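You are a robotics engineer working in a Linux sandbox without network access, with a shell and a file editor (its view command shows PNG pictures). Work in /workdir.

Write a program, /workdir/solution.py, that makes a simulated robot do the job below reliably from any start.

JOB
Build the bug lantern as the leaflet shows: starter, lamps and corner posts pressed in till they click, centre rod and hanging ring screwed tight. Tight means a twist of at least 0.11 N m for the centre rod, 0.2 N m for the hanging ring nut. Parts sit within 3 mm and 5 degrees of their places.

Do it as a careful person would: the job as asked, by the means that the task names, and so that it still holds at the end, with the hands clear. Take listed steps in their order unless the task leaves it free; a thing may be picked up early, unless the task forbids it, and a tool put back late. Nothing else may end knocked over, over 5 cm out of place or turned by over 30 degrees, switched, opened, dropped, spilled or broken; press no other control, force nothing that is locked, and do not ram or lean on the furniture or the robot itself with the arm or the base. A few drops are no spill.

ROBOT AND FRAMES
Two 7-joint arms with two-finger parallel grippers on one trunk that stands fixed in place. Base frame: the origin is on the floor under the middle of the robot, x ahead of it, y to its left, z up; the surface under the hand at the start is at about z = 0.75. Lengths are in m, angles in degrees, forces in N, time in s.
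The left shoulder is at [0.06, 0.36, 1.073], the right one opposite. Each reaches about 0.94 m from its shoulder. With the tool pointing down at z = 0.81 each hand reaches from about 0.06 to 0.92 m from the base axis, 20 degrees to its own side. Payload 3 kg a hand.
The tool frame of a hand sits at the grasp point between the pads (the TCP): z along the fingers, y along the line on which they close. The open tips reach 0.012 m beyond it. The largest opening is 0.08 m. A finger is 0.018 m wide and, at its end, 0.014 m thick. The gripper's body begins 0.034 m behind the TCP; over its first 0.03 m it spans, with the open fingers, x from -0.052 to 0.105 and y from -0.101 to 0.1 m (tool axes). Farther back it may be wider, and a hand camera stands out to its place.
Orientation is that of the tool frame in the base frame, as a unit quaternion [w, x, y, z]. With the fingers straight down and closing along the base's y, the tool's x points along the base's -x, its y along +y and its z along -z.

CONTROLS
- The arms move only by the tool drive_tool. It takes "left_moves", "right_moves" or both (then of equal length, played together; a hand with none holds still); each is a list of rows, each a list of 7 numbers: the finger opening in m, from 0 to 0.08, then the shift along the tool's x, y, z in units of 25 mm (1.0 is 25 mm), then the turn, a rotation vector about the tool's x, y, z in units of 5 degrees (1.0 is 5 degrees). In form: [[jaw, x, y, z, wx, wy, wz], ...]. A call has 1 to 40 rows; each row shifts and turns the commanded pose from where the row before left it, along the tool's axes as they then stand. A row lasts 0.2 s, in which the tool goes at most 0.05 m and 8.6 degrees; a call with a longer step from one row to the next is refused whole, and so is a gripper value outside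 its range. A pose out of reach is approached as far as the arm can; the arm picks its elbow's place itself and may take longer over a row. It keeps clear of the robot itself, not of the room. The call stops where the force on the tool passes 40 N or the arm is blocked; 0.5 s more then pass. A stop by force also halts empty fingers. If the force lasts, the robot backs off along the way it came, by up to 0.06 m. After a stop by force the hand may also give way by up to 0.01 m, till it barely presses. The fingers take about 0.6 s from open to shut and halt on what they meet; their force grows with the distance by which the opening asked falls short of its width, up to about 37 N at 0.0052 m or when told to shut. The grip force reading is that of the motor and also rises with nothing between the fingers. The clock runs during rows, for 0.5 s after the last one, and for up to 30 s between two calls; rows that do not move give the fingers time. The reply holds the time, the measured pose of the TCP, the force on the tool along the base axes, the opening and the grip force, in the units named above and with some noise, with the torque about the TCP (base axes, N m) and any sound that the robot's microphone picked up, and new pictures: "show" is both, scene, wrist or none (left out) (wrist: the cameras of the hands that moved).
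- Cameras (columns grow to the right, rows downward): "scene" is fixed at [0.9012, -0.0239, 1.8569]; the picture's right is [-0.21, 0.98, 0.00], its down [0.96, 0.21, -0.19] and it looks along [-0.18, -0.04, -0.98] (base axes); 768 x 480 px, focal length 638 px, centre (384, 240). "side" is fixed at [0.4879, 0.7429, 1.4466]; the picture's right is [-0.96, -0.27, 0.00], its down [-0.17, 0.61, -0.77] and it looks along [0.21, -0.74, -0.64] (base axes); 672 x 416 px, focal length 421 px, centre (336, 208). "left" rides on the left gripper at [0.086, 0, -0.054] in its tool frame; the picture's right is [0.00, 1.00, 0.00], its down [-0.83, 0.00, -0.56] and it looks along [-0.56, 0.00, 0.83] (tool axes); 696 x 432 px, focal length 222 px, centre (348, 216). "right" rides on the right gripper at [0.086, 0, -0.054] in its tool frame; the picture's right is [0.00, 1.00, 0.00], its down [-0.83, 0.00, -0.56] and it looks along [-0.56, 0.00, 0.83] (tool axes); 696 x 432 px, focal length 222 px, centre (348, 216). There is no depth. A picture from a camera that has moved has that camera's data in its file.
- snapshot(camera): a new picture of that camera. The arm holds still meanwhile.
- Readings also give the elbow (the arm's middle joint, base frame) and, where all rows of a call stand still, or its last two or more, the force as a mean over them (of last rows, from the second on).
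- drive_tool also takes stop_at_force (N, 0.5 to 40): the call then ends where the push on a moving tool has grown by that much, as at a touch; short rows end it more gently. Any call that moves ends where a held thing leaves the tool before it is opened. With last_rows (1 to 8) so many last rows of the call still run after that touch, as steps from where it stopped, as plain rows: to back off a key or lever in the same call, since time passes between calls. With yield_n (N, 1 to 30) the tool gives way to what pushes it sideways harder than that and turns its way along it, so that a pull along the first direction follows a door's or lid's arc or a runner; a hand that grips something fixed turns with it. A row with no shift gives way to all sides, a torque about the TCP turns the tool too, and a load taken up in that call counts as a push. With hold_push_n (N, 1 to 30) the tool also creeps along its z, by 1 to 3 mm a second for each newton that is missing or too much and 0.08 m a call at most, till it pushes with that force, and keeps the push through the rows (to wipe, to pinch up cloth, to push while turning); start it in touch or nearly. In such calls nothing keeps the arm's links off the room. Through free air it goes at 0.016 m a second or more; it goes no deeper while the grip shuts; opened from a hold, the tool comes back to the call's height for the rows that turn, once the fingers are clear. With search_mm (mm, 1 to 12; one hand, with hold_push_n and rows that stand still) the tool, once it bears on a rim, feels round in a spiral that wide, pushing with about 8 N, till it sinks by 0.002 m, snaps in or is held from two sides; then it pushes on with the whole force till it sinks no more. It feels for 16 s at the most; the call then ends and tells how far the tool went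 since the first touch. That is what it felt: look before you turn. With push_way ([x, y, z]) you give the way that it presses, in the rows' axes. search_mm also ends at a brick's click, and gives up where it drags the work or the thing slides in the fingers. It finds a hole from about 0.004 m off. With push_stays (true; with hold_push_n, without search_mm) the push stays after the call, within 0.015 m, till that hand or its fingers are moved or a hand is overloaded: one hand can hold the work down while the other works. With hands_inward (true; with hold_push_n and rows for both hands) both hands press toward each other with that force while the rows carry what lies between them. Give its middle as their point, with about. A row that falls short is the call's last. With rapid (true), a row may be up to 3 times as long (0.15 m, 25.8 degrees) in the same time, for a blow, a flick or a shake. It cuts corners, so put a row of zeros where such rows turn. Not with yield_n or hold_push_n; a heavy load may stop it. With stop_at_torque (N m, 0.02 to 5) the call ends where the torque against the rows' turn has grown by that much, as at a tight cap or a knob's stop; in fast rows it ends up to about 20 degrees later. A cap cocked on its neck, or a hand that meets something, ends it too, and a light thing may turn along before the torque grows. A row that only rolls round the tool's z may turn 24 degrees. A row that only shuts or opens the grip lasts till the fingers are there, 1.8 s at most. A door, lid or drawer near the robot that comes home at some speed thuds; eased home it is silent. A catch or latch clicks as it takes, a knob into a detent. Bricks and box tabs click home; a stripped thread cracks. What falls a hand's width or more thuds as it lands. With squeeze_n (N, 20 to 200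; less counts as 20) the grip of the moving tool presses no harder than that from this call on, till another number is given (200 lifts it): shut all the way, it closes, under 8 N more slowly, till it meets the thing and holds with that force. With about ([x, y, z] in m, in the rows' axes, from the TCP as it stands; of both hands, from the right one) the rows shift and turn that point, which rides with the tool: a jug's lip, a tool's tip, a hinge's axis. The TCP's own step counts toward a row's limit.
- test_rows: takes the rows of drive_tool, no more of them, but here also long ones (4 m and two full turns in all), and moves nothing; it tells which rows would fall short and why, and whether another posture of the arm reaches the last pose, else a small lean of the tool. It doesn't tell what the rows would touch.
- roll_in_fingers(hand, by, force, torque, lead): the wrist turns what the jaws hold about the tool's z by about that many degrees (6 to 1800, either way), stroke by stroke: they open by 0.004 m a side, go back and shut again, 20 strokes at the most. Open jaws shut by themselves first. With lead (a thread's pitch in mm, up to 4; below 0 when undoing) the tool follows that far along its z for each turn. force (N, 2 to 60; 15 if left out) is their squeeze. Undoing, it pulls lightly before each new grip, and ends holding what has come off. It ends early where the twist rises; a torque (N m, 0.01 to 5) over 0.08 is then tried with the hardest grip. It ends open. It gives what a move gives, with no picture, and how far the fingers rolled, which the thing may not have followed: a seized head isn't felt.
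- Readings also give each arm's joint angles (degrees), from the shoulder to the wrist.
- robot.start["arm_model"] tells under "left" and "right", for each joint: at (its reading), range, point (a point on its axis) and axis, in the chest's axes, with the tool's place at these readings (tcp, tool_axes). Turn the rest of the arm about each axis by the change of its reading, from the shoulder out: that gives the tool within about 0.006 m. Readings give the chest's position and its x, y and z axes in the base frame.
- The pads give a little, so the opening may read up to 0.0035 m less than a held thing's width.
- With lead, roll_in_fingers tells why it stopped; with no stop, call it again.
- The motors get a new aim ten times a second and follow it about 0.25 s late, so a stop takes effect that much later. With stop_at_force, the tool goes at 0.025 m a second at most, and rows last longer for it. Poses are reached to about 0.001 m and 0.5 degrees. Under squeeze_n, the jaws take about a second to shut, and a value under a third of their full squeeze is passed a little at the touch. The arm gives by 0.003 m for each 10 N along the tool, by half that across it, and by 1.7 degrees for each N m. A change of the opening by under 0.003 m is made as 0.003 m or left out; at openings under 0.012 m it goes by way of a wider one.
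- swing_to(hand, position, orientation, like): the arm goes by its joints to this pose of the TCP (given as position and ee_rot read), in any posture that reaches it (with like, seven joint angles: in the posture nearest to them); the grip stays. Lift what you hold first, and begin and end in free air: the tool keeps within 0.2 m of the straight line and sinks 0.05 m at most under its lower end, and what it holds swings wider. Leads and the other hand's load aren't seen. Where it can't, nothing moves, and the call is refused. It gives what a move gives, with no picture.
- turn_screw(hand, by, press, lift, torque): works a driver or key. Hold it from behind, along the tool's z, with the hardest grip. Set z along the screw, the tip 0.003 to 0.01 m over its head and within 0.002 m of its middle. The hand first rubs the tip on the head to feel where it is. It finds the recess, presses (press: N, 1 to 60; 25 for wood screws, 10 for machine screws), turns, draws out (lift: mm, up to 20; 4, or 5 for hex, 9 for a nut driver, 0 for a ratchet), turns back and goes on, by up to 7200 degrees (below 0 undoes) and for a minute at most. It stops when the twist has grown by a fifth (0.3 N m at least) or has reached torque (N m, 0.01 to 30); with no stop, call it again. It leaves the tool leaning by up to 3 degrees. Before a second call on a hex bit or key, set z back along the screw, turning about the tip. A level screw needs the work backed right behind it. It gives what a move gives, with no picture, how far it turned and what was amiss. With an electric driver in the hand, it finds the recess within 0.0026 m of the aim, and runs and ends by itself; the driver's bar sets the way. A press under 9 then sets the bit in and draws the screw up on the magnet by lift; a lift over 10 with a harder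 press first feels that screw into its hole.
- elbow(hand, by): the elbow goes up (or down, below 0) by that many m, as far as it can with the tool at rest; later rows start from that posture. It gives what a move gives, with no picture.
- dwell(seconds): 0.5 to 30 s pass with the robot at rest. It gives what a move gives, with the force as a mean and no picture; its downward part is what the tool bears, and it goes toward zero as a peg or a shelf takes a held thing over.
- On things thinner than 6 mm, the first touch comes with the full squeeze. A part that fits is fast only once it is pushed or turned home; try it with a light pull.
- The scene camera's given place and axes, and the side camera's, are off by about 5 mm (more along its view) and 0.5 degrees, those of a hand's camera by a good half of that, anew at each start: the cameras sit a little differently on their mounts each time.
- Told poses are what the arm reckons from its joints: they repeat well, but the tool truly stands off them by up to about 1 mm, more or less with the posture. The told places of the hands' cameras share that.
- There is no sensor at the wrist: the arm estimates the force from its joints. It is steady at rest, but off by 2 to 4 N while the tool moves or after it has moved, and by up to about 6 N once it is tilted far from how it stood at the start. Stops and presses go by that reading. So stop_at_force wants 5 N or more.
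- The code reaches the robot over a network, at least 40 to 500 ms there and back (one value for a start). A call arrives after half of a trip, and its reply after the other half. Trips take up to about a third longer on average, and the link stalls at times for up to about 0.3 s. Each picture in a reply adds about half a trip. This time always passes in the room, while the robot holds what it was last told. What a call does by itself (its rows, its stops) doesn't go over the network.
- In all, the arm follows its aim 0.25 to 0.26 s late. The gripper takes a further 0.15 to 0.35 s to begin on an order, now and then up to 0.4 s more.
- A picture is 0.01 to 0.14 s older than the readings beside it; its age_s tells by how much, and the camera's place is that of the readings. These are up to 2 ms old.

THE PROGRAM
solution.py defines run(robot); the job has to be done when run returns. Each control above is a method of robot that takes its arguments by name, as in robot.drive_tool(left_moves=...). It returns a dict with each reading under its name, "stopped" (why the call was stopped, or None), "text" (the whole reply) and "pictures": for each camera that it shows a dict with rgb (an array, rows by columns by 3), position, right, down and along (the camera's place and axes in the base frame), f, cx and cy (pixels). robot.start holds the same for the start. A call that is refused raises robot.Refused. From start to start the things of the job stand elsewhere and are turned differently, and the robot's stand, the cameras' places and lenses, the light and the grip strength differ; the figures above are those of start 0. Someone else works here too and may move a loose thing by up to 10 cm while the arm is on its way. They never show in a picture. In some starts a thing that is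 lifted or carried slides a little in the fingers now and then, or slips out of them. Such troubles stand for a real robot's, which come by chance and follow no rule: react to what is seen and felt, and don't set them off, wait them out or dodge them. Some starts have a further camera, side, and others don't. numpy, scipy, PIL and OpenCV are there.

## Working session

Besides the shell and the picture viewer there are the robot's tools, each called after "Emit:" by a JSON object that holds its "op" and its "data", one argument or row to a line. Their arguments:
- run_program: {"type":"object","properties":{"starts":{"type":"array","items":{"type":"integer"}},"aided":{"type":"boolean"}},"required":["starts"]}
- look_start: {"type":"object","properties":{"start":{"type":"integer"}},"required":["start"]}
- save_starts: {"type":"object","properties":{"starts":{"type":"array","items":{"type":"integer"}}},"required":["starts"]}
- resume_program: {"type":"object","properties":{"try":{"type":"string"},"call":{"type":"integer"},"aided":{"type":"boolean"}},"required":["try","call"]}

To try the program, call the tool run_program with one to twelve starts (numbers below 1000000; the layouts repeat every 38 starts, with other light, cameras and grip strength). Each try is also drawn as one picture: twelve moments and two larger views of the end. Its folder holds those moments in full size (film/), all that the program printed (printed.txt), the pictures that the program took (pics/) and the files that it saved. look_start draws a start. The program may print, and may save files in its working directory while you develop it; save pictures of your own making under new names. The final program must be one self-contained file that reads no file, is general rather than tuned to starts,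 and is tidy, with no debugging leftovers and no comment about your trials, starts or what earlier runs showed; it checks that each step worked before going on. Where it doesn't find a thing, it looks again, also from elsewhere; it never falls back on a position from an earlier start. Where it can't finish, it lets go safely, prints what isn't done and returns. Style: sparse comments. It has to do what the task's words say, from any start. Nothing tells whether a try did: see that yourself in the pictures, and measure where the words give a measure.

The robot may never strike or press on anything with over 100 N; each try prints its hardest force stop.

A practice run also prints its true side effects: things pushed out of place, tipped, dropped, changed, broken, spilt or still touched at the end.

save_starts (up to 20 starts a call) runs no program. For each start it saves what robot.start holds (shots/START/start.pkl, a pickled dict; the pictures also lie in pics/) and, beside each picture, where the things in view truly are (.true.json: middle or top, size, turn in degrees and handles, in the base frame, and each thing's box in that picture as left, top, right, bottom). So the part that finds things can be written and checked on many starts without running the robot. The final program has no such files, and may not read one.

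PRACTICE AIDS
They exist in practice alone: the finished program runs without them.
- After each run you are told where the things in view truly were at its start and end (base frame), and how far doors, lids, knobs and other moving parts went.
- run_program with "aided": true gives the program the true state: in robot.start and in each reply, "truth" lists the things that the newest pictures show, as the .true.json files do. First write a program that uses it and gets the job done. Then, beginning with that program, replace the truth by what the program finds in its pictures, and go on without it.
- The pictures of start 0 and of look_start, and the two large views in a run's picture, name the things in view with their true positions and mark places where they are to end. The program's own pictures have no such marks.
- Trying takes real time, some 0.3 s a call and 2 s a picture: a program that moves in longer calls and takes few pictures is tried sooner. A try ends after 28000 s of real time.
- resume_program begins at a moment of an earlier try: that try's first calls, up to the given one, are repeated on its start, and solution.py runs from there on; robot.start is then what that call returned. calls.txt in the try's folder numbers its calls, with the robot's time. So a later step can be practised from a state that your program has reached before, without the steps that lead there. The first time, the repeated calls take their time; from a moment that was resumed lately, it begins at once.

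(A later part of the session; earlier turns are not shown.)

```bash
cd /workdir; cat src/d_hand.py
```

```text
# ---------------------------------------------------------------- arms and hands

class Setback(Exception):
    """A step did not go as planned."""


class Missing(Setback):
    """A search of the whole table came to nothing."""


class Arm:
    """One arm's kinematics, for many postures at once."""

    def __init__(self, start, name):
        model = start['arm_model'][name]
        chest = frame(1000 * np.array(start['chest position']), *start['chest axes'])
        self.zero = np.array(model['at'], float)
        self.points = apply(chest, 1000 * np.array(model['point']))
        self.axes = unit(np.array(model['axis']) @ chest[:3, :3].T)
        self.tool = chest @ frame(1000 * np.array(model['tcp']), *model['tool_axes'])
        self.low, self.high = (np.array(model['range']) + [9, -9]).T
        self.low[3] = 34

    def forward(self, joints):
        """The tool's pose, and a point and the direction of each joint's axis."""
        R, t, points, axes = np.tile(np.eye(3), (len(joints), 1, 1)), np.zeros((len(joints), 3)), [], []
        for p, a, angle in zip(self.points, self.axes, np.radians(joints - self.zero).T[:, :, None, None]):
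            points.append(R @ p + t)
            axes.append(R @ a)
            K = np.cross(np.eye(3), a)
            R = R @ (np.eye(3) + np.sin(angle) * K + (1 - np.cos(angle)) * K @ K)
            t = points[-1] - R @ p
        T = np.tile(np.eye(4), (len(joints), 1, 1))
        T[:, :3, :3], T[:, :3, 3] = R, t
        return T @ self.tool, np.stack(points, 1), np.stack(axes, 1)

    def guess(self, goals):
        reach = goals[:, :3, 3] - 200 * goals[:, :3, 2] - self.points[0]
        joints = np.tile([0.0, 30, 0, 80, 0, 70, 0], (len(goals), 1))
        joints[:, 0] = np.degrees(np.arctan2(reach[:, 1], reach[:, 0])) * np.sign(self.axes[0, 2])
        T, _, axes = self.forward(joints)
        rest = Rotation.from_matrix(goals[:, :3, :3] @ T[:, :3, :3].transpose(0, 2, 1)).as_quat()
        roll = 2 * np.degrees(np.arctan2((rest[:, :3] * axes[:, 6]).sum(1), rest[:, 3]))
        middle = (self.low[6] + self.high[6]) / 2
        joints[:, 6] = np.clip(middle + wrap(roll - middle), self.low[6], self.high[6])
        return joints

    def solve(self, goals, joints=None):
        """Joint angles for the goals, and by how much the tool then misses each."""
        joints = self.guess(goals) if joints is None else np.tile(joints, (len(goals), 1))
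        for _ in range(30):
            T, points, axes = self.forward(joints)
            swing = Rotation.from_matrix(goals[:, :3, :3] @ T[:, :3, :3].transpose(0, 2, 1)).as_rotvec()
            error = np.hstack([goals[:, :3, 3] - T[:, :3, 3], 300 * swing])
            if abs(error).max() < 0.05:
                break
            J = np.concatenate([np.cross(axes, T[:, None, :3, 3] - points), 300 * axes], 2)
            for _ in range(2):
                step = np.degrees(J @ np.linalg.solve(J.transpose(0, 2, 1) @ J + 100 * np.eye(6), error[..., None]))[..., 0]
                J = J * ~((joints <= self.low) & (step < 0) | (joints >= self.high) & (step > 0))[..., None]
            step /= np.maximum(1, abs(step).max(1, keepdims=True) / 15)
            joints = np.clip(joints + step, self.low, self.high)
        return joints, np.linalg.norm(error, axis=1)

    def knuckles(self, joints):
        """Middles of balls of radius LINK that cover the wrist and the forearm."""
        T, points, axes = self.forward(joints)
        wrist, back = points[:, 5], unit(points[:, 3] - points[:, 5])
        balls = [wrist + d * back + s * axes[:, 5] for d in (0, 90, 180, 280) for s in (-40, 40)]
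        return np.stack(balls + [(wrist + T[:, :3, 3] - 207 * T[:, :3, 2]) / 2], 1)


class Hand:
    def __init__(self, robot, name):
        self.robot, self.name, self.side = robot, name, 1 if name == 'left' else -1
        self.arm, self.camera, self.jaw = Arm(robot.start, name), Camera(), 80.0
        self.part = self.grip = self.source = self.taken = None
        self.clicks = 0
        self.read(robot.start)

    def read(self, reply):
        w, x, y, z = reply[self.name + '_ee_rot']
        self.pose = frame(1000 * np.array(reply[self.name + '_position']), *Rotation.from_quat([x, y, z, w]).as_matrix().T)
        self.joints = np.array(reply[self.name + '_joint angles'])
        self.gap = 1000 * reply[self.name + '_finger_gap']
        self.force = np.array(reply[self.name + '_wrist_force'])
        self.torque = np.array(reply[self.name + '_torque'])
        self.stopped = reply['stopped'] or ''
        self.clicks += 'snap' in str(reply.get('heard'))

    def rows(self, poses, stride=45.0):
        rows, here = [], self.pose
        for goal in poses:
            d = untwist(inv(here) @ goal)
            count = int(max(np.linalg.norm(d[:3]) / stride, np.linalg.norm(d[3:]) / 8.2)) + 1
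            rows += [np.r_[d[:3] @ turn(d[3:], k / count)[:3, :3], d[3:]] / count for k in range(count)]
            here = goal
        return rows

    def scaled(self, rows):
        jaw = min(float(self.jaw), 80) / 1000
        return {self.name + '_moves': [[jaw, *(row / [25, 25, 25, 5, 5, 5]).tolist()] for row in rows]}

    def drive(self, rows, still=0, **options):
        """Plays the rows. Returns whether a stop that was asked for ended them."""
        rows = list(rows) + [np.zeros(6)] * still
        for first in range(0, len(rows), 40):
            self.read(self.robot.drive_tool(**self.scaled(rows[first:first + 40]), **options))
            if 'left the tool' in self.stopped or (self.stopped and not options):
                raise Setback(f'the {self.name} hand {self.stopped}')
            if self.stopped:
                return True
        return False

    def move(self, *poses, stride=45.0, still=0, **options):
        return self.drive(self.rows(poses, stride), still, **options)

    def lift(self, height):
        self.move(above(self.pose, height), still=2)

    def roll(self, angle):
        count = int(abs(angle) / 23) + 1
        self.drive([np.r_[np.zeros(5), angle / count]] * count)

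    def lower(self, goal, beyond, slack, force=6):
        """Comes down to the goal or until something bears. Returns how far above the goal it ended."""
        for _ in range(4):
            before = self.pose[2, 3]
            stopped = self.move(above(goal, -beyond), stop_at_force=force)
            if not stopped or self.pose[2, 3] - goal[2, 3] < slack or before - self.pose[2, 3] < 1:
                break
        return self.pose[2, 3] - goal[2, 3]

    def feel(self):
        """Feels round for the opening that the held part stands over."""
        self.drive([], 6, hold_push_n=9, search_mm=5, push_way=(-self.pose[2, :3]).tolist())

    def press(self, clicks, idle):
        """Pushes straight down, giving way sideways, until there has been a further click."""
        start, pushed = self.pose[:3, 3], np.zeros(3)
        while self.clicks == clicks and pushed[2] > -45:
            spare = 39 - np.linalg.norm(self.force)
            step = np.r_[np.clip(0.15 * (self.force - idle)[:2], -1, 1), -9 if spare < 2 else -min(3, spare / 2.5)]
            pushed += step
            if self.move(shift(step) @ self.pose, stop_at_force=40):
                return
        self.move(shift(self.pose[:3, 3] - start - pushed) @ self.pose)

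    def tug(self):
        """Whether the held part stays where it is under a light pull."""
        self.drive([], 2)
        before = self.pose[2, 3]
        self.lift(4)
        rise = self.pose[2, 3] - before
        note('  tug', round(rise, 2))  # dev
        self.lift(-4)
        return rise < 1.5

    def swing(self, goal):
        x, y, z, w = Rotation.from_matrix(goal[:3, :3]).as_quat().tolist()
        like = self.arm.solve(goal[None])[0][0].tolist()
        self.read(self.robot.swing_to(hand=self.name, position=(goal[:3, 3] / 1000).tolist(), orientation=[w, x, y, z], like=like))
        self.drive([], 2)

    def falls_short(self, poses):
        rows = self.rows(poses)
        return len(rows) <= 40 and 'short by' in self.robot.test_rows(**self.scaled(rows))['text']

    def open(self, width):
        self.jaw = width
        self.drive([], 1)

    def look(self):
        view = View(self.robot.snapshot(camera=self.name)['pictures'][self.name], self.camera, self.gap)
        self.pose = view.tool
        return view

    def bodies(self):
        return [(BODY, self.pose)] + finger_bodies(self.pose, self.gap)
```

```bash
cd /workdir; sed -n 1,270p src/e_plan.py
```

```text
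# ---------------------------------------------------------------- planning

THREAD, PITCH = 6.0, 1.0
FIRST_TURN, STROKE, NUDGE = 60.0, 180.0, 20.0
FREE_RUN = 360 * THREAD / PITCH - NUDGE
HOVER, BEARING = 55.0, 2.5
ASKEW = (0, 12, 24, 35, 45, 52, 57, 60, 63)
PARTNERS = {}


@dataclass(eq=False)
class Thing:
    """Its place is in the frame of its holder (a hand or another thing) if it has one; None while it is lost.
    least is the credit below which it is taken to be gone from there."""
    kind: Kind
    place: np.ndarray = None
    holder: object = None
    done: bool = False
    fallen: bool = False
    tumbled: bool = False
    turned: float = 0.0
    least: float = CREDIT
    twists: tuple = ()

    @property
    def pose(self):
        return self.place if self.holder is None else self.holder.pose @ self.place

    @property
    def known(self):
        return self.place is not None and (not isinstance(self.holder, Thing) or self.holder.known)

    @property
    def tight(self):
        """Whether the last twists that it took show it to be tight; the fewer they are, the more they must show."""
        return any(np.mean(self.twists[-n:]) > self.kind.tight * (1 + 0.55 / np.sqrt(n)) for n in range(2, len(self.twists) + 1))

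    def put(self, pose, holder=None):
        self.holder, self.place = holder, pose if holder is None else inv(holder.pose) @ pose


@dataclass(eq=False)
class Grip:
    """tool is the tool's pose in the part's frame. The jaws come at it turned by skew, and square it up as they shut;
    they stand wider than the part by `spare`. With a path the tool first goes through those eight poses. With a drag
    (x, y, angle) the fingertips only slide the part along."""
    tool: np.ndarray
    spot: Spot
    cost: float
    skew: float = 0.0
    spare: float = 12.0
    path: tuple = ()
    drag: tuple = None

    def at(self, pose):
        tool = pose @ (self.path[0] if self.path else self.tool)
        return spun(tool, tool[:3, 3], Z, self.skew) if self.skew else tool

    @property
    def opening(self):
        return min(80.0, self.spot.width + self.spare + abs(self.skew) / 2.5)

    @property
    def release(self):
        return self.spot.width + 6


@dataclass(eq=False)
class Placing:
    """seat is the part's pose in the holder's frame; the hand lets go when the part is `early` mm above it."""
    holder: Thing
    seat: np.ndarray
    early: float
    cost: float


@functools.cache
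def hand_volume(gap):
    """The boxes of the fingers and those of the rest of the hand."""
    fingers = np.array(FINGER_BOXES) + [0, 0, gap / 2, gap / 2, 0, 0]
    return np.vstack([fingers, fingers[:, [0, 1, 3, 2, 4, 5]] * [1, 1, -1, -1, 1, 1]]), np.array(HAND_BOXES) + [-2, 2] * 3


def room(points, tool, gap, most=12.0):
    """How far the hand at this pose stays from the points, up to `most`."""
    local = tool[:3, :3].T.astype(np.float32) @ points.T - (tool[:3, 3] @ tool[:3, :3]).astype(np.float32)[:, None]
    local = local[:, (local[2] < 11 + most) & (abs(local[0]) < 116 + most) & (abs(local[1]) < 106 + most)]
    fingers, body = hand_volume(round(gap))
    for boxes, p in ((fingers, local[:, abs(local[0]) < 10 + most]), (body, local[:, local[2] < most - 32])):
        x, y, z = (np.maximum(boxes[:, 2 * k, None] - p[k], p[k] - boxes[:, 2 * k + 1, None]) for k in range(3))
        most = np.maximum(np.maximum(x, y), z).min(initial=most)
    return float(most)


def headroom(tool, gap):
    """The heights of the fingers and of the rest of the hand above the table."""
    return [(boxes.reshape(-1, 3, 2) * tool[2, :3, None]).min(2).sum(1).min() + tool[2, 3] - TABLE for boxes in hand_volume(round(gap))]


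def pointing(target, way, lean):
    """A pose at the target whose camera and wrist lie toward the horizontal direction `way`."""
    return shift(target) @ turn(Z, np.degrees(np.arctan2(way[1], way[0]))) @ turn(Y, lean) @ turn(X, 180)


def dragged(tool, move):
    """The stages of a shift along x and y with a turn about the tool, as transforms in the base frame."""
    return [shift(s * move[0], s * move[1], 0) @ spun(UP, tool[:3, 3], Z, s * move[2]) for s in np.arange(1, 9) / 8]


def all_grips(kind, pose=UP):
    level = np.cross(Z, pose[:3, 2]) @ pose[:3, :3]
    levelled = turn(Z, np.degrees(np.arctan2(level[1], level[0])) if np.linalg.norm(level) > 0.3 else 0)
    leans = [turn(Y, lean) @ turn(X, 180) for lean in (*range(-180, 180, 15), -127, -53, -10, 10, 53, 127)]
    return [Grip(shift(spot.x, 0, spot.z) @ (levelled if spot.spins is ROUND else UP) @ spin @ lean, spot, spot.cost)
            for spot in kind.spots for spin in spot.spins for lean in leans]


def rims(shape, pose):
    """For each edge of a plate: a frame at the middle of its underside, with y along the plate's upper normal and z
    toward the opposite edge; its length; and how far off that edge is."""
    half, normal = shape.high.max(0) - shape.middle, pose[:3, 1] * np.sign(pose[2, 1] + 1e-9)
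    for k, sign in itertools.product((0, 2), (1, -1)):
        inward = sign * pose[:3, k]
        middle = apply(pose, shape.middle) - half[k] * inward - 1.5 * normal
        yield frame(middle, np.cross(normal, inward), normal, inward), 2 * half[2 - k], 2 * half[k]


def scoop(edge, span, depth, askew):
    """How a hand that is askew to a plate pinches its edge, with one pad reaching `depth` under it, and swings it up
    until it lies flat between the pads. Returns the tool's poses and the opening."""
    sin, cos = np.sin(np.radians(askew)), np.cos(np.radians(askew))
    gap = (6 + depth * sin) / cos
    under = edge @ shift(0, 0, 1) @ turn(X, askew) @ shift(0, gap / 2, depth - 10)
    swing = [apply(edge @ shift(0, 0, span) @ turn(X, rise), [0, 0, -span]) - edge[:3, 3] for rise in np.linspace(0, askew, 7)]
    return [shift(way) @ under for way in (-(depth * cos + 7) * edge[:3, 2], *swing)], max(18, gap)


def standing(kind, grip, leeway):
    """How the part has to be tilted for the hand to stand it up with this grip; None if that cannot be done.
    With leeway the hand may let go so much higher, and lean so much farther."""
    for tilt in (0, kind.rights):
        pose = turn(unit(np.cross(Z, grip.tool[:3, 2])), tilt)
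        tool = above(pose, TABLE - apply(pose, kind.shape.skin)[:, 2].min()) @ grip.tool
        fingers, body = headroom(tool, grip.release)
        if angle_between(tool[:3, 2], -Z) < 56 + leeway and max(2 - fingers, 8 - body) < leeway:
            return pose
    return None


def apart_on(kind, held, grip):
    """Whether the other hand can come to this grip on a held part, and the first draw back, without touching."""
    pairs = [(skin_of([(BODY, a.tool)] + finger_bodies(a.tool, a.opening)), b) for a, b in ((held, grip), (grip, held))]
    return room(kind.shape.skin, grip.tool, grip.opening) > 2 and all(
        room(points, g.tool @ shift(0, 0, -back), g.opening) > 9 for back in (0, 25, 50) for points, g in pairs)


@functools.cache
def end_grips(kind):
    """The grips from either end. A grid's have to lean, for the hand to clear the rod."""
    ends, most = {S[2, 2] > 0: S for S in kind.turns}.values(), 31 if kind.shape is GRID else 1
    grips = [g for g in all_grips(kind) if angle_between(g.tool[:3, 2], -Z) < most and g.cost < 10]
    return [replace(g, tool=S @ g.tool) for g in grips for S in ends] if kind.long else []


def partners(kind, held, grips):
    """Those of the grips by which the other hand can take over a part that is held from the side."""
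    for grip in grips:
        key = grip, *np.round(held.tool[:3] * [10, 10, 10, 0.2]).ravel()
        if key not in PARTNERS:
            PARTNERS[key] = (abs(grip.tool[:3, 2] @ held.tool[:3, 2]) < 0.65 and np.linalg.norm((grip.tool - held.tool)[:3, 3]) > 35
                             and apart_on(kind, held, grip))
        if PARTNERS[key]:
            yield grip


class Planner:
    def __init__(self, hands, things):
        self.hands, self.things, self.failed, self.middle = hands, things, [], 0.0
        self.base, self.rack, self.tray, self.leaflet, *self.parts = things

    def other(self, hand):
        return self.hands[hand is self.hands[0]]

    def bodies(self, *without):
        return [(t.kind.shape, t.pose) for t in self.things if t.known and t not in without and t.holder not in without]

    def has_failed(self, hand, pose):
        """Whether the hand has come to grief at this pose, or over it."""
        return any(h is hand and np.linalg.norm((T - pose)[:2, 3]) + apart(T, pose)[1] < 8 and -5 < (T - pose)[2, 3] < 130
                   for h, T in self.failed)

    def strain(self, hand, tools, gaps, points, stroke=0.0, lean=64.0):
        """How awkward each pose is for the hand, coming down from above; infinite where it cannot be done."""
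        leans = angle_between(tools[:, :3, 2], -Z)
        costs, upright = np.full(len(tools), np.inf), np.flatnonzero(leans < lean)
        if not len(upright):
            return costs
        keys = np.c_[tools[upright].reshape(-1, 16), gaps[upright]].round(2) + 0.0
        _, first, back = np.unique(keys, axis=0, return_index=True, return_inverse=True)
        poses, gaps = tools[upright[first]], gaps[upright[first]]
        joints, miss = hand.arm.solve(poses)
        end, balls = joints[:, 6] - hand.side * stroke, hand.arm.knuckles(joints)
        links = np.minimum(cKDTree(points).query(balls, distance_upper_bound=LINK + 30)[0], balls[..., 2] - TABLE).min(1) - LINK
        margin = np.minimum(joints - hand.arm.low, hand.arm.high - joints)
        found = np.maximum(0, [15, 15, 15, 22, 15, 15, 15] - margin).sum(1) / 7 + abs(joints[:, 6] - hand.joints[6]) / 500
        found += np.maximum(0, -hand.side * poses[:, 1, 3] - 120) / 20
        found[(miss > 1) | (links < 0) | (end < hand.arm.low[6]) | (end > hand.arm.high[6])] = np.inf
        near = points[np.linalg.norm(points[:, :2] - poses[:, :2, 3].mean(0), axis=1) < 330]
        for i in np.flatnonzero(found < np.inf):
            fingers, body = headroom(poses[i], gaps[i])
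            free = 0.0 if fingers < 1 or self.has_failed(hand, poses[i]) else min(body, 12.0)
            for height in (0, 14, 40):
                free = room(near, above(poses[i], height), gaps[i], free) if free > 0.5 else free
            found[i] += 6 / (free + 0.5) + 12 / (links[i] + 4) if free > 0.5 else np.inf
        costs[upright] = found[back.ravel()] + leans[upright] / 30 + np.maximum(0, leans[upright] - 50) / 5
        return costs

    @staticmethod
    def floor(part, pose):
        return apply(pose, part.kind.shape.skin)[:, 2].min() - TABLE

    def reaches(self, part, skews=(18, -18, 30, -30)):
        """The grips on a resting part that come from above with level jaws and keep off its support."""
        pose, floor, grips = part.pose, self.floor(part, part.pose), []
        slant, extras = (0.3, (0, 4, 8, 11.5)) if part.fallen else (0.14, (0, 4))
        spares = (30,) * part.kind.plate + (12,) + (6,) * part.fallen
        for grip in all_grips(part.kind.fallen if part.fallen else part.kind, pose):
            tool = pose @ grip.tool
            if tool[2, 2] < -0.45 and abs(tool[2, 1]) < slant:
                finger = headroom(tool, grip.opening)[0]
                lift = max(0, floor + 2.2 - finger)
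                turns = (0, *skews) if grip.spot.amid and abs(pose[2, 2]) < 0.2 else (0,)
                grips += [Grip(inv(pose) @ above(tool, lift + extra), grip.spot,
                               grip.cost + extra ** 2 / 12 + (skew / 9) ** 2 + 3 * spares.index(spare), skew, spare)
                          for extra, skew, spare in itertools.product(extras if finger < floor + 8 else (0,), turns, spares)
                          if lift + extra < 15]
        return grips

    def passable(self, hand, part, grips):
        """Those of the grips for whose path the hand has room all the way."""
        grips = self.ranked(hand, grips, part)
        stages = np.reshape([part.pose @ T for g in grips for T in g.path[1::2]], (-1, 4, 4))
        costs = self.strain(hand, stages, np.repeat([g.opening for g in grips], 4), skin_of(self.bodies(part)))
        return [replace(g, cost=(g.cost + c) / 2 + 8) for g, c in zip(grips, costs.reshape(-1, 4).max(1)) if c < np.inf]

    def scoops(self, hand, part):
        """Grips that begin with a finger slipped under an edge of a fallen plate. The other fingertip may catch
        between the bars, unless it lies across them or on a rail."""
        pose, grips = part.pose, []
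        for rim, length, span in rims(part.kind.shape, pose):
            if rim[2, 2] > 0.15 or abs(rim[2, 0]) > 0.6:
                continue
            for along, askew, depth in itertools.product(np.linspace(-1, 1, 19) * (length / 2 - 4), ASKEW, (12, 10, 8, 6.5)):
                edge, spot = rim @ shift(along, 0, 0), Spot(along, 0, 3, HALVES)
                path, opening = scoop(edge, span, depth, askew)
                if headroom(path[1], opening)[0] > self.ground(path[1][:3, 3], 8) + 1.2:
                    catches = abs(rim[:3, 2] @ pose[:3, 0]) > 0.5 and abs(along) < length / 2 - 19
                    cost = abs(along) / 15 + max(0, abs(along) + 9 - length / 2) + 1.5 * (12 - depth)
                    cost += (1 + catches) * (askew / 18) ** 2 + max(0, askew - 55)
                    grips += [Grip(inv(pose) @ edge @ shift(0, 1.5, depth - 10) @ spin, spot, cost, spare=opening - 3,
                                   path=tuple(inv(pose) @ T @ spin for T in path)) for spin in HALVES]
        return self.passable(hand, part, grips)

    def shoves(self, hand, part):
        """Ways to push a fallen plate along, with a finger at its side, until a corner stands clear."""
        start, points, ways = part.pose, skin_of(self.bodies(part)), []
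        for (rim, length, span), distance in itertools.product(rims(part.kind.shape, start), (18, 27, 38)):
            x, y, z = apply(inv(rim), points).T
```

```bash
cd /workdir; sed -n 271,530p src/e_plan.py
```

```text
            if abs(rim[2, 2]) > 0.2 or ((abs(x) < length / 2 - 3) & (abs(y - 1.5) < 1.2) & (abs(z - span - distance / 2) < distance / 2)).any():
                continue
            way, grips = np.r_[unit(rim[:2, 2]), 0], []
            for along, gap, aside, facing in itertools.product(np.linspace(-0.3, 0.3, 9) * length, (9, 14), (4, -4, 8, -8), (1, -1)):
                tool = pointing(apply(rim, [along, 1.5, 0]) - 14 * way, facing * way, 0) @ shift(0, aside + np.sign(aside) * gap / 2, -4)
                path = tuple(inv(start) @ shift(s * way) @ tool for s in np.linspace(0, distance + 5, 8))
                grips.append(Grip(path[0], Spot(0, 0, gap - 12, HALVES), (tool[2, 3] - TABLE) / 5, path=path, drag=(*distance * way[:2], 0)))
            grips = sorted(self.passable(hand, part, grips), key=lambda g: g.cost)[:1]
            part.put(shift(distance * way) @ start)
            onward = [g.cost for _ in grips for g in self.prospects(hand, part, self.picks(hand, part))]
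            ways += [replace(g, cost=g.cost + 40 + min(onward, default=300) / 2) for g in grips]
            part.put(start)
        return ways

    @staticmethod
    def touches(part):
        """Ways to set the fingertips on the back of a lying part: close together at its foot, or apart along it."""
        pose, shape, grips = part.pose, part.kind.shape, []
        skin, sideways = apply(pose, shape.skin), unit(np.cross(pose[:3, 2], Z))
        for (z, gap), yaw in itertools.product(((12, 4), (61, 20), (78, 20)), range(0, 360, 30)):
            askew, point, way = abs(wrap(yaw, 180)), apply(pose, [0, 0, z]), apply(turn(Z, yaw), sideways)
            if abs(pose[2, 2]) < 0.3 and z < 2 * shape.middle[2] and (gap < 10 or askew < 45):
                top = skin[np.linalg.norm((skin - point)[:, :2], axis=1) < gap / 2 + 18, 2].max()
                grips += [Grip(inv(pose) @ pointing([*(point - short * way)[:2], top + 3], way, -lean) @ shift(8.75, 0, -10),
                               Spot(0, z, gap - 12, [yaw]), 55 + short + abs(lean - 45) / 5 + askew / 45)
                          for lean in (10, 30, 45, 52) for short in (0, 4, 8)]
        return grips

    def drags(self, hand, part):
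        """Ways to drag a part that lies beyond any grip to where it can be gripped, or at least toward there."""
        start, points, skin = part.pose, skin_of(self.bodies(part)), apply(part.pose, part.kind.shape.skin[::8])
        tree = cKDTree(points[points[:, 2] > TABLE + self.floor(part, start) + 2, :2])
        least = np.minimum(3 if part.fallen else 8, tree.query(skin[:, :2])[0].min() + np.linspace(-1, 0 if part.fallen else 6, 8))
        right, left = self.tray.pose[1, 3] - 230, self.rack.pose[1, 3] + 230

        def hardship(T):
            ends = (apply(T @ start, np.outer([0.25, 1.75], part.kind.shape.middle)) - hand.arm.points[0])[:, :2]
            remote = np.maximum(np.linalg.norm(ends, axis=1), 750) - 100 * abs(unit(ends) @ (T @ start)[:2, 2])
            return remote.min() - np.minimum(tree.query(apply(T, skin)[:, :2])[0], 35).mean()

        touches, found, now = {}, [], hardship(UP)
        for touch in self.ranked(hand, self.touches(part), part):
            touches.setdefault((touch.spot.z, *touch.spot.spins), touch)
        for touch in list(touches.values())[:6]:
            tool = start @ touch.tool
            moves = RNG.uniform([-70, -90, -70], [30, 90, 70], (150, 3)) * RNG.uniform(0.4, 1, (150, 3))
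            if part.fallen:
                lengths = RNG.choice([-1, 1], 75) * np.geomspace(12, 120, 75)
                moves[::2] = moves[::2] * RNG.uniform(0, 0.6, (75, 1)) ** 3 + np.outer(lengths, [*start[:2, 2], 0])
            stages = np.array([dragged(tool, move) for move in moves])
            swept = skin @ stages[..., :2, :3].swapaxes(2, 3) + stages[..., None, :2, 3]
            clear = (tree.query(swept)[0].min(2) > least).all(1)
            clear &= abs(swept[:, -1, :, 1] - (left + right) / 2).max(1) < max(left - right, np.ptp([left, right, *skin[:, 1]])) / 2
            clear &= hand.arm.solve(stages[:, -1] @ tool, hand.arm.solve(tool[None])[0])[1] < 1
            moves, stages = moves[clear], stages[clear]
            tools = (stages[:, 1::3] @ above(tool, -3 - BEARING)).reshape(-1, 4, 4)
            costs = self.strain(hand, tools, np.full(len(tools), touch.opening), points)
            found += [(replace(touch, cost=touch.cost + cost / 2 + np.linalg.norm(move) / 40, drag=tuple(move)), T, now - hardship(T))
                      for move, T, cost in zip(moves, stages[:, -1], costs.reshape(-1, 3).max(1)) if cost < np.inf]
        ways, onward = [], self.prospects(hand, part, self.reaches(part, (18, -18))) if found else []
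        onward = [g for g in onward if g.spare > 6]
        for way, T, gain in sorted(found, key=lambda f: f[0].cost - f[2] / 3)[:30]:
            part.put(T @ start)
            ways += [replace(way, cost=way.cost + g.cost / 4) for g in self.ranked(hand, onward, part)[:1]]
            ways += [replace(way, cost=way.cost + 100 - gain / 3)] if gain > 8 else []
        part.put(start)
        return ways

    def ranked(self, hand, grips, part, stroke=0.0, lift=0.0):
        """Those of the grips that the hand can take on the part, easiest first."""
        costs = self.strain(hand, np.reshape([g.at(above(part.pose, lift)) for g in grips], (-1, 4, 4)),
                            np.array([g.opening for g in grips]), skin_of(self.bodies()), stroke)
        others = skin_of(self.bodies(part))
        return sorted((replace(g, cost=g.cost + c) for g, c in zip(grips, costs)
                       if c < np.inf and room(others, g.at(part.pose), g.spot.width, 1) > 0), key=lambda g: g.cost)

    def picks(self, hand, part):
        return self.ranked(hand, self.reaches(part), part) + (self.scoops(hand, part) if part.fallen and part.kind.plate else [])

    def vacancies(self, kind, holder):
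        """The free seats or slots for a part of this kind, in the holder's frame."""
        seats = kind.seats if holder is self.base else SLOTS.get((holder.kind.name, kind.name), ())
        taken = [t.place for t in self.things if t.holder is holder and t.kind.name == kind.name]
        return [seat for seat in seats if all(np.linalg.norm((seat - T)[:2, 3]) > 12 for T in taken)]

    def placings(self, hand, part, grips, holder, seats=None):
        """For each grip, the easiest way to set the part into a free seat of the base or the rack, or None."""
        kind = part.kind
        seats = seats or [seat @ S for seat in self.vacancies(kind, holder) for S in kind.turns]
        ways = list(itertools.product(seats, (0, 4, 7) if kind.shape is GRID else (0,)))
        if not ways or not grips:
            return [None] * len(grips)
        gaps, points = np.repeat([g.release for g in grips], len(ways)), skin_of(self.bodies(part))
        poses, tools = np.array([above(holder.pose @ seat, early) for seat, early in ways]), np.array([g.tool for g in grips])
        costs = np.max([self.strain(hand, (poses @ turn(Z, -angle) @ tools[:, None]).reshape(-1, 4, 4), gaps, points, lean=kind.lean)
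                        for angle in (0, FIRST_TURN)[:1 + (kind.fastening == 'screw')]], 0).reshape(len(grips), -1)
        far_first = [-0.01, 0.04 * hand.side * (kind.shape is LAMP), 0]
        costs += [3 + early / 7 + holder.pose[:3, :3] @ seat[:3, 3] @ far_first for seat, early in ways]
        if holder is self.base:
            costs[:, poses[:, 2, 2] < 0] += 45 if kind.plate else np.inf
        if kind.fastening == 'press':
            costs += np.maximum(0, angle_between(abs(tools[:, :3, 2]), Z) - 20)[:, None] / 2
            costs[np.linalg.norm(tools[:, :2, 3], axis=1) > 7] = np.inf
        return [Placing(holder, *ways[row.argmin()], row.min()) if row.min() < np.inf else None for row in costs]

    def seatable(self, hand, part):
        """The grips from an end with which the hand can seat the part, and what that costs, easiest first."""
        grips = end_grips(part.kind)
        costs = {g: g.cost + p.cost for g, p in zip(grips, self.placings(hand, part, grips, self.base)) if p}
        return dict(sorted(costs.items(), key=lambda item: item[1])[:40])

    def prospects(self, hand, part, grips):
        """The grips, costed by what follows: a seat, the other hand, a slot, standing the part up or just turning it."""
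        def cost(grip, seat, slot):
            if seat and seat.cost < 45:
                return seat.cost
            partner = next(partners(part.kind, grip, seatable), None)
            ways = [seat and seat.cost, partner and 12 + seatable[partner], slot and 20 + slot.cost]
            if not part.kind.plate and standing(part.kind, grip, 2) is not None:
                ways.append(25)
            return min(filter(None, ways), default=50 + angle_between(grip.at(part.pose)[:3, 2], -Z) / 5 + 50 * part.kind.plate)

        astray = part.holder is None or part.pose[2, 2] < 0
        seatable = self.seatable(self.other(hand), part) if astray else {}
        seats = self.placings(hand, part, grips, self.base)
        slots = self.placings(hand, part, grips, self.rack) if astray else [None] * len(grips)
        return [replace(g, cost=g.cost + cost(g, seat, slot)) for g, seat, slot in zip(grips, seats, slots) if seat or astray]

    def meeting(self, giver):
        """The other hand's grip and the part's pose in which to hand the held part over; None if there are none."""
        taker, part, held = self.other(giver), giver.part, giver.grip.tool
        seatable, ways = self.seatable(taker, part), []
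        for grip in partners(part.kind, giver.grip, seatable):
            y, z = unit(giver.side * (grip.tool - held)[:3, 2]), -unit((grip.tool + held)[:3, 2])
            between = frame((grip.tool + held)[:3, 3] / 2, np.cross(y, z), y, z)
            ways += [(replace(grip, cost=seatable[grip]), shift(x, self.middle, TABLE + 330) @ turn(Z, yaw) @ inv(between))
                     for x in (580, 680) for yaw in (0, 25, -25)]
        if not ways:
            return None
        poses, tools, points = np.array([T for _, T in ways]), np.array([g.tool for g, _ in ways]), skin_of(self.bodies(part))
        costs = [g.cost for g, _ in ways] + sum(
            self.strain(hand, poses @ T @ shift(0, 0, -back), np.full(len(ways), 80), points) / 2
            for hand, T in ((giver, held), (taker, tools)) for back in (0, 90))
        return ways[costs.argmin()] if costs.min() < np.inf else None

    def choose_pick(self, parts):
        """The part, hand and grip that lead to a seat most easily, fallen parts first; None if there are none."""
        pairs = list(itertools.product(parts, self.hands))
        ways = [(part, hand, g) for part, hand in pairs for g in self.prospects(hand, part, self.picks(hand, part))]
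        if all(g.cost > 50 for _, _, g in ways):
            slides = self.shoves if parts[0].kind.plate else self.drags
            ways += [(part, hand, g) for part, hand in pairs if part.holder is None for g in slides(hand, part)]
        return min(ways, key=lambda way: way[2].cost - 25 * (way[0].fallen and not way[2].drag), default=None)

    def ground(self, point, margin=0.0):
        """How high the floor of a tray lies above the table there."""
        trays = [t.pose for t in (self.rack, self.tray) if t.known]
        return 4.0 * any((abs(apply(inv(T), point)[:2]) - margin < [124, 164]).all() for T in trays)

    def grounded(self, thing, pose, within=5.0, tilt=8.0):
        """The pose set down flat on the table or in the tray beneath it, if it is nearly so."""
        shape = thing.kind.shape
        middle = apply(pose, shape.middle)
        up = max(((pose @ S)[:3, :3] @ rest[2, :3] for rest in thing.kind.rests for S in thing.kind.turns), key=lambda up: up[2])
        if angle_between(up, Z) < tilt:
            pose = spun(pose, middle, unit(np.cross(up, Z)), angle_between(up, Z))
        drop = apply(pose, shape.skin)[:, 2].min() - TABLE - self.ground(middle) * (thing in self.parts)
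        return above(pose, -drop * (drop < within))

    def free_places(self, hand, rest, points):
        """Poses like the given one, in every yaw, in which the hand can lay its part clear of everything, with costs."""
        part, shape, tree = hand.part, hand.part.kind.shape, cKDTree(points[points[:, 2] > TABLE + 6, :2])
        (x, right, _), left = self.tray.pose[:3, 3], self.rack.pose[1, 3]
        sites = np.array(list(itertools.product(x + np.arange(shape.radius - 100, 200, 12), np.arange(right - 144, left + 145, 12), [TABLE])))
        far = np.maximum(np.linalg.norm((sites - hand.arm.points[0])[:, :2], axis=1) - 700, 0)
        for yaw in range(0, 360, 20):
            lying, poses = turn(Z, yaw) @ shift(-apply(rest, shape.middle)) @ rest, []
            free = tree.query(sites[:, None, :2] + apply(lying, shape.skin[::len(shape.skin) // 40])[:, :2])[0].min(1)
            merit = np.where((free > 9) & (far < 150), np.minimum(free, 45) - far / 5 + 6 * RNG.random(len(sites)), -np.inf)
            while len(poses) < 10 and merit.max() > -np.inf:
                site = sites[merit.argmax()]
                merit[np.linalg.norm(sites - site, axis=1) < 45] = -np.inf
                T = self.grounded(part, shift(site) @ lying, 100)
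                fingers, body = headroom(T @ hand.grip.tool, hand.grip.release)
                poses.append(above(T, max(0, self.floor(part, T) + 2 - fingers, 8 - body)))
            costs = self.strain(hand, np.reshape(poses, (-1, 4, 4)) @ hand.grip.tool, np.full(len(poses), hand.grip.release), points)
            yield from [(T, cost) for T, cost in zip(poses, costs) if cost < np.inf][:3]

    def laying(self, hand):
        """The pose in which to set the held part down so that it is easiest to go on from there."""
        part, points = hand.part, skin_of(self.bodies(hand.part))
        held, best = part.place, (np.inf, None)
        for rest in () if part.kind.plate else (hand.source, standing(part.kind, hand.grip, 7)):
            onward = {}
            for pose, cost in [] if rest is None else list(self.free_places(hand, rest, points)):
                part.put(self.grounded(part, pose, 100, 30))
                onward = onward or {h: self.prospects(h, part, self.reaches(part, ())) for h in self.hands}
                after = [g.cost for h in self.hands for g in self.ranked(h, onward[h], part)]
                best = min(best, (cost / 2 + min(after, default=100) + RNG.random(), pose), key=lambda way: way[0])
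        part.place, part.holder = held, hand
        return best[1]

    def wrench(self, part, spot, leans, span):
        """The hand and grip for turning a started part through the span."""
        grips = [Grip(shift(0, 0, spot.z) @ spin @ turn(Y, lean) @ turn(X, 180), spot, 0.0) for spin in spot.spins for lean in leans]
        ends, ways = part.pose @ turn(Z, -span) @ np.array([g.tool for g in grips]), []
        for hand in self.hands:
            costs = self.strain(hand, ends, np.full(len(ends), grips[0].opening), skin_of(self.bodies(part)))
            costs += apart(hand.pose, part.pose)[0] / 200
            ways += [(hand, g) for g in self.ranked(hand, [replace(g, cost=c) for g, c in zip(grips, costs)], part, span)]
        if all(g.cost == np.inf for _, g in ways):
            self.failed.clear()
            raise Setback(f'there is no way to turn the {part.kind.name}')
        return min(ways, key=lambda way: way[1].cost)

    def arm_room(self, hand, poses, joints, stance=None):
        """How far the hand and its arm stay from the other one, as that stands or at the given pose and joint angles."""
        other = self.other(hand)
        pose, angles = stance or (other.pose, other.joints)
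        load = [(other.part.kind.shape, other.part.pose)] if other.part else []
        points = skin_of([(BODY, pose)] + finger_bodies(pose, other.gap) + load)[::4]
        mine, theirs = hand.arm.knuckles(joints).reshape(-1, 3), other.arm.knuckles(angles[None])[0]
        hand_to_arm = min(room(theirs.astype(np.float32), T, 80, 100 + LINK) for T in poses) - LINK
        arm_to_arm = np.linalg.norm(mine[:, None] - theirs, axis=2).min() - 2 * LINK
        if hand.part:
            carried = skin_of([(hand.part.kind.shape, T @ hand.part.place) for T in poses])[::5]
            hand_to_arm = min(hand_to_arm, room(carried, pose, 80, 100))
        return min(hand_to_arm, arm_to_arm, cKDTree(points).query(mine)[0].min() - LINK,
                   *[room(points, T, 80, 100) for T in poses])

    def route(self, hand, goal, berth=35.0):
        """Poses that lead up, across and down to the goal, clear of everything; None if there are none."""
        points = skin_of(self.bodies(*[h.part for h in self.hands if h.part]))
        tree, load = cKDTree(points), apply(hand.part.place, hand.part.kind.shape.skin[::3]) if hand.part else np.zeros((1, 3))
        for level in max(hand.pose[2, 3], goal[2, 3]) + np.arange(0, 260, 25):
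            a, b = (above(T, level - T[2, 3]) for T in (hand.pose, goal))
            first, last = hand.arm.solve(a[None], hand.joints), hand.arm.solve(b[None])
            steps = np.linspace(0, 1, 60)[:, None]
            joints = first[0] + steps * (last[0] - first[0])
            poses = hand.arm.forward(joints)[0]
            ends = [untwist(inv(P) @ T) * (miss < 2) for P, T, miss in ((poses[0], a, first[1]), (poses[-1], b, last[1]))]
            poses = np.array([P @ twist(ends[0] + s * (ends[1] - ends[0])) for P, s in zip(poses, steps)])
            length = np.r_[0, np.cumsum([max(np.divide(apart(*pair), (44, 8))) for pair in zip(poses, poses[1:])])]
            keep = np.searchsorted(length, np.linspace(0, length[-1], int(1.25 * length[-1]) + 2) - 1e-9)
            poses, joints = poses[keep], joints[keep]
            if (tree.query(np.vstack([apply(T, load) for T in poses]), distance_upper_bound=30)[0].min() > 22
                    and tree.query(hand.arm.knuckles(joints), distance_upper_bound=LINK + 30)[0].min() > LINK + 15
                    and all(room(points, T, 80, 20) >= 20 for T in poses)):
                joints = np.vstack([joints, hand.arm.solve(goal[None], joints[-1])[0]])
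                return [*poses, goal] if self.arm_room(hand, [*poses[1:], goal], joints[1:]) > berth else None
        return None
```

```bash
cd /workdir; sed -n 1,330p src/f_job.py
```

```text
# ---------------------------------------------------------------- the job

STEPS = {'centre rod': 1, 'starter': 1, 'lamp': 2, 'wire grid': 2, 'corner post': 4, 'guard panel': 4, 'roof': 1,
         'hanging ring': 1}
AREA, TRAY_AREA, LEAFLET_AREA = (560, 1000, -600, 640), (620, 860, -500, 600), (880, 1150, -300, 400)
LOOKOUTS = ((650, 280), (800, 330), (730, 90))

# How far a part may have slid in the fingers, along and round the tool's axes: hardly, a little, a lot.
SLIDES = ([1.2, 0.4, 1.2, 0.6, 1.2, 0.6], [4, 0.7, 6, 1, 7, 1], [6, 2, 8, 6, 14, 8])


def around(pose):
    x, y = pose[:2, 3]
    return x - 150, x + 150, y - 150, y + 150


class Job(Planner):
    def __init__(self, robot):
        names = ['base', 'rack', 'tray', 'leaflet'] + [name for name, count in STEPS.items() for _ in range(count)]
        super().__init__([Hand(robot, 'left'), Hand(robot, 'right')], [Thing(KINDS[name]) for name in names])
        self.robot, self.wholes, self.shaken = robot, {}, False
        for (holder, name), slots in SLOTS.items():
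            for part, slot in zip(self.all(name), slots):
                part.holder, part.place = getattr(self, holder), slot

    def all(self, name):
        return [part for part in self.parts if part.kind.name == name]

    # ------------------------------------------------------------ seeing

    def whole(self, thing):
        """The thing's kind, with whatever stands in it as part of its shape."""
        contents = [(part.kind.shape, part.place) for part in self.parts if part.holder is thing]
        key = [place.tobytes() for _, place in contents]
        if contents and self.wholes.get(thing, (None,))[0] != key:
            self.wholes[thing] = key, replace(thing.kind, shape=joined([(thing.kind.shape, UP)] + contents))
        return self.wholes[thing][1] if contents else thing.kind.fallen if thing.fallen else thing.kind

    def look(self, hand):
        view = hand.look()
        view.blockers += self.other(hand).bodies()
        log_view(self, hand, view)  # dev
        return view

    def refit(self, thing, views):
        """Corrects the pose of a resting thing from the pictures. Returns how well it shows there."""
        pose, credit = track(self.whole(thing), thing.pose, views, self.bodies(thing))
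        if thing is self.rack and credit < GOOD:  # the plates may lean in their slots
            bare = track(thing.kind, thing.pose, views, [body for body in self.bodies() if body[0] is not RACK])
            pose, credit = max(bare, (pose, credit), key=lambda found: found[1])
        log_fit(self, thing, pose, credit)  # dev
        if credit > CREDIT:
            thing.put(self.grounded(thing, pose, 4, 3) if thing.fallen else pose)
        return credit

    def showing(self, part, views):
        """How well a part shows in its seat or slot."""
        plays = [(1.2, 1.2, 0.8)] + [(3, 1.2, 3)] * (part.holder is self.rack and part.kind.plate)
        credit = max(settle(part.kind, part.pose, [view], self.bodies(part), *play)[1] for view in views for play in plays)
        note('  showing', part.kind.name, '%.2f' % credit, versus(part.kind, part.pose))  # dev
        return credit

    @staticmethod
    def right_way_up(thing, pose):
        """Both ends of some parts look the same. The top is the upper end, or else the one that toppled away."""
        was = thing.pose if thing.known else pose
        toppled = (apply(pose, thing.kind.shape.middle) - was[:3, 3]) * [1, 1, 0] * (abs(was[2, 2]) > 0.7)
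        thing.tumbled |= bool(abs(pose[2, 2]) < 0.7)
        return max((pose @ S for S in thing.kind.turns), key=lambda T: round(T[:3, 2] @ (was[:3, 2] + toppled / 100), 1))

    def seek(self, thing, views, region=AREA, least=CREDIT, tries=3):
        """Searches the pictures for a thing that shows better than `least`. Returns whether it was found."""
        kind, others = self.whole(thing), self.bodies(thing)
        rivals = [self.rack, self.tray] if thing in (self.rack, self.tray) else self.all(kind.name)
        taken, best = [t.pose for t in rivals if t is not thing and t.known], (None, least)
        homes = [(holder, seat) for holder in (self.base, self.rack, self.tray) if thing.fallen for seat in self.vacancies(kind, holder)]
        hints = [holder.pose @ seat for holder, seat in homes] + ([thing.pose] if thing.fallen and thing.known else [])
        hints = [T for T in hints if region[2] < T[1, 3] < region[3]]
        for _ in range(tries):
            pose, credit = search(kind, views, region, others, taken, hints)
            if pose is not None and thing is self.base:
                A, B = sorted((pose @ S for S in HALVES), key=lambda T: thing.known and apart(T, thing.pose)[1])
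                about_turn = contrast(kind.shape, A, B, views, others) < -0.25 * thing.known
                pose, credit = settle(kind, B if about_turn else A, views, others, 1)
            log_fit(self, thing, pose, credit, 'seek')  # dev
            best = (pose, credit) if credit > best[1] else best
            if best[1] > (SURE if kind.plate else GOOD + 0.05):
                break
        if best[0] is None:
            return False
        pose = self.right_way_up(thing, best[0])
        thing.put(pose if thing.fallen else self.grounded(thing, pose))
        self.refit(thing, views)
        for holder, slot in homes:
            if holder is not self.base and alike(kind, thing.pose, holder.pose @ slot, 7, 16):
                thing.holder, thing.place, thing.fallen = holder, slot, False
        return True

    def look_from(self, hand, x, y, height=240, way=-X):
        shoulder = hand.arm.points[0][:2]
        reach = np.array([x, y]) - shoulder
        hand.jaw = hand.jaw if hand.part else 80
        self.travel(hand, pointing([*(shoulder + reach * min(1, 725 / np.linalg.norm(reach))), TABLE + height], way, 0))
        return self.look(hand)

    def look_round(self, offset=0.0):
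        views = []
        for hand in self.hands:
            if not hand.part:
                views += [self.look_from(hand, x + offset, self.middle + hand.side * (y + offset)) for x, y in LOOKOUTS]
                self.park(hand)
        return views

    def survey(self):
        first = [View(self.robot.start['pictures'][hand.name], hand.camera, hand.gap) for hand in self.hands]
        for view in first:
            calibrate([view])
        if self.seek(self.base, first, tries=1):
            self.middle = self.base.pose[1, 3]
        views = self.look_round() + first
        if not self.seek(self.base, views):
            self.require(self.base)
        for hand in self.hands:
            calibrate([view for view in views if view.source is hand.camera], self.base.pose)
        self.refit(self.base, views)
        log_mounts(self)  # dev
        roof, = self.all('roof')
        self.seek(roof, views)
        for thing in (self.rack, self.tray):
            if not self.seek(thing, views, TRAY_AREA):
                self.require(thing)
        self.middle = (self.rack.pose[1, 3] + self.tray.pose[1, 3]) / 2
        self.seek(self.leaflet, views, LEAFLET_AREA)
        loose = [roof] + self.all('lamp') + self.all('starter') + self.all('hanging ring')
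        for part in [part for part in loose if not self.seek(part, views)]:
            self.find(part)

    def tune(self, hand):
        """Calibrates the hand's camera on the base, seen from all round."""
        x, y = self.base.pose[:2, 3]
        views = [self.look_from(hand, x, y, height, way) for way, height in ((-X, 190), (Y, 120), (X, 190), (-Y, 120))
                 if hand.arm.solve(pointing([x, y, TABLE + height], way, 0)[None])[1][0] < 1]
        self.confirm(self.base, views[-1:])
        calibrate(views, self.base.pose)
        log_mounts(self)  # dev
        self.park(hand)

    def look_about(self, hand, thing):
        x, y = thing.pose[:2, 3]
        stands = [(-40, -70, -X), (30, 70, -X), (-20, 20, hand.side * Y), (-20, -20, -hand.side * Y)]
        return [self.look_from(hand, x + dx, y + dy, 240, way) for dx, dy, way in stands[:4 if thing.fallen else 2]]

    def find(self, thing, least=CREDIT):
        """Looks for a thing round its last place, and then all over the table. Returns whether it was found."""
        if thing.known:
            hand = min(self.hands, key=lambda h: (bool(h.part), h.side * (self.middle - thing.pose[1, 3])))
            views, enough = self.look_about(hand, thing), max(least, GOOD - 0.1)
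            if self.seek(thing, views, around(thing.pose), enough) or (thing not in self.parts and self.refit(thing, views) > enough):
                return True
        return any(self.seek(thing, self.look_round(offset), AREA, least) for offset in (-30, 30))

    def require(self, thing):
        if not self.find(thing):
            thing.place = None if thing in self.parts else thing.place
            raise Missing(f'the {thing.kind.name} is nowhere to be seen')

    def look_again(self, part):
        """Finds a part afresh. One that stood in a slot or seat is taken to be there unless it shows elsewhere."""
        holder, place, part.fallen = part.holder, part.place, part.holder is None and part in self.parts
        self.require(holder or part)
        x, y = part.pose[:2, 3]
        if holder and self.showing(part, [self.look_from(self.hands[int(y < self.middle)], x, y, 270)]) < GOOD:
            part.fallen = True
            if not self.find(part, GOOD) or alike(part.kind, part.pose, holder.pose @ place, 7, 10):
                part.holder, part.place, part.fallen = holder, place, False

    def confirm(self, thing, views):
        """Makes sure that a thing is still where it was seen, and finds it if it is not."""
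        outer = thing.holder or thing
        before, credit = outer.pose, self.refit(outer, views)
        if credit < GOOD or (thing is not outer and self.showing(thing, views) < GOOD):
            least = max(credit + 0.05, GOOD - 0.1 if outer in self.parts else CREDIT)
            if not self.seek(outer, views, around(before), least, 1) and credit < outer.least:
                self.require(outer)
                outer.least *= 0.85 if alike(outer.kind, before, outer.pose, 3, 3) else 1
                raise Setback(f'the {outer.kind.name} was not where it had been')
        if not alike(outer.kind, before, outer.pose, 15, 15):
            raise Setback(f'the {outer.kind.name} had moved')

    def sight(self, hand, views):
        """Measures how the part lies in the fingers."""
        part, best = hand.part, (0.15, hand.part.pose, 0)
        shape, others = part.kind.shape, self.bodies(part)
        for k, sigma in enumerate(SLIDES):
            if k < 2 or best[0] < 0.45:
                pose, quality, _ = fit(shape, hand.pose @ hand.taken, views, others, sigma, hand.pose)
                log_sight(self, hand, k, pose, quality)  # dev
                best = max(best, (quality - 0.05 * k, pose, k), key=lambda f: f[0])
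        slide = untwist(inv(hand.pose) @ best[1] @ inv(hand.taken))
        slide[1::2] *= 0.35 if part.kind.plate and best[2] < 2 else 1  # the pads keep a plate in their plane
        part.place = twist(slide) @ hand.taken
        hand.taken = part.place if best[2] else hand.taken
        hand.grip = replace(hand.grip, tool=inv(part.place))

    def register(self, view, thing):
        """Corrects the view's own pose so that it shows the thing where the other hand's camera saw it."""
        seen, credit = settle(self.whole(thing), thing.pose, [view], self.bodies(thing), 1.5, 0.5)
        note('  watcher', untwist(inv(thing.pose) @ seen), round(credit, 2))  # dev
        if credit > CREDIT:
            view.tool = thing.pose @ inv(seen) @ view.tool

    def measure(self, hand, watcher, holder):
        """Measures the held part and its future holder against each other."""
        own, *side = (self.look(h) for h in (hand, watcher) if h)
        if hand.part.kind.shape is ROOF:  # it hides the lantern from its own hand's camera
            self.sight(hand, [own])
            for view in side:
                self.register(view, hand.part)
                self.confirm(holder, [view])
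        else:
            self.confirm(holder, [own])
            for view in side:
                self.register(view, holder)
            self.sight(hand, [own] + side)

    # ------------------------------------------------------------ moving

    def travel(self, hand, goal):
        path = self.route(hand, goal)
        if path is None:
            self.park(self.other(hand))
            path = self.route(hand, goal)
        if path is None:
            self.failed.append((hand, goal))
            raise Setback(f'the {hand.name} hand has no free way')
        hand.move(*path, still=2)
        if apart(hand.pose, goal)[0] > 6:
            hand.swing(goal)

    def park(self, hand):
        path = self.route(hand, pointing([500, self.middle / 2 + hand.side * 500, TABLE + 290], -X, 0), 0.0)
        if path:
            hand.move(*path)

    def watcher(self, worker, goals):
        """Brings the other hand's camera to where it sees the lantern from the side. Returns that hand, or None."""
        hand, centre = self.other(worker), self.base.pose[:3, 3]
        ways = [apply(turn(Z, -hand.side * angle), -X) for angle in (60, 85, 35, 110)]
        stands = [pointing(centre + r * way + 200 * Z, way, 30) for r in (230, 290) for way in ways]
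        work, crosswise = worker.arm.solve(np.array(goals), worker.joints)[0], unit(goals[0][:2, 1])

        def drawback(stand):
            offset = (stand[:3, 3] - centre)[:2]
            return 0.5 / (abs(unit(offset) @ crosswise) + 0.2) + np.linalg.norm(offset) / 200 + 0.3 * (apart(stand, hand.pose)[0] > 25)

        for stand in sorted(stands, key=drawback):
            joints, miss = hand.arm.solve(stand[None])
            if miss[0] < 1 and self.arm_room(worker, goals, work, (stand, joints[0])) > 35:
                if apart(stand, hand.pose)[0] < 25:
                    return hand
                path = self.route(hand, stand)
                if path:
                    hand.jaw = 80
                    hand.move(*path, still=2)
                    return hand
        self.park(hand)
        return None

    # ------------------------------------------------------------ taking

    def hover(self, hand, part, grip):
        over = above(grip.at(part.pose), HOVER)
        hand.jaw = 80 if room(skin_of(self.bodies()), over, 80) > 8 else grip.opening
        self.travel(hand, over)
        return self.look(hand)

    def approach(self, hand, part, grip):
        log_pick(self, hand, part, grip)  # dev
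        views = [self.hover(hand, part, grip)]
        if part.holder is None and track(self.whole(part), part.pose, views, self.bodies(part))[1] < GOOD + 0.05:
            views = self.look_about(hand, part) + [self.hover(hand, part, grip)]
        self.confirm(part, views)

    @staticmethod
    def shut_on(hand, grip):
        """Shuts the jaws. Returns whether they stand as far apart as the part is wide."""
        with contextlib.suppress(Setback):
            hand.open(0)
        width = grip.spot.width
        return max(0.55 * width, width - 4.2) < hand.gap < width + 1.8 + abs(grip.skew) / 6

    def pinch(self, hand, part, grip):
        """Takes a fallen plate by an edge and swings it up. If it does not come to lie flat in the jaws, it is set back."""
        stages = [part.pose @ stage for stage in grip.path[1:]]
        hand.move(stages[0], stride=6)
        self.shut_on(hand, grip)
        if hand.gap < 1.2:
            return False
        with contextlib.suppress(Setback):
            hand.move(*stages[1:], above(stages[-1], 10), stride=6, still=2)
        note('  pinched', hand.gap)  # dev
        if hand.gap > 5:
            hand.move(*stages[::-1], stride=6, stop_at_force=12)
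            return False
        return hand.gap > 1.2

    @staticmethod
    def take(hand, part, grip, goal):
        error = twist(untwist(inv(hand.pose) @ goal) * [1, 0, 1, 0, 1, 0])
        hand.source, hand.taken = part.pose, error @ inv(grip.tool)
        hand.part, hand.grip = part, Grip(inv(hand.taken), grip.spot, 0.0)
        part.place, part.holder, part.fallen = hand.taken, hand, False

    def seize(self, hand, part, grip):
        goal, name = grip.at(part.pose), part.kind.name
        if not any(self.ranked(hand, [grip], part, lift=lift) for lift in (0, 2)):
            raise Setback(f'the {name} lies otherwise than it seemed to')
        self.failed.append((hand, goal))
        if hand.falls_short([above(goal, 45), goal]):
            raise Setback(f'the {name} is out of reach')
        hand.open(grip.opening)
        hand.move(above(goal, 45))
        arrived = hand.lower(goal, 0, 2.5, 8) < 2.5
        if not (arrived and (self.pinch(hand, part, grip) if grip.path else self.shut_on(hand, grip))):
            note('bad grip', hand.jaw, hand.gap)  # dev
            hand.open(grip.opening)
            hand.lift(HOVER)
            self.look_again(part)
```

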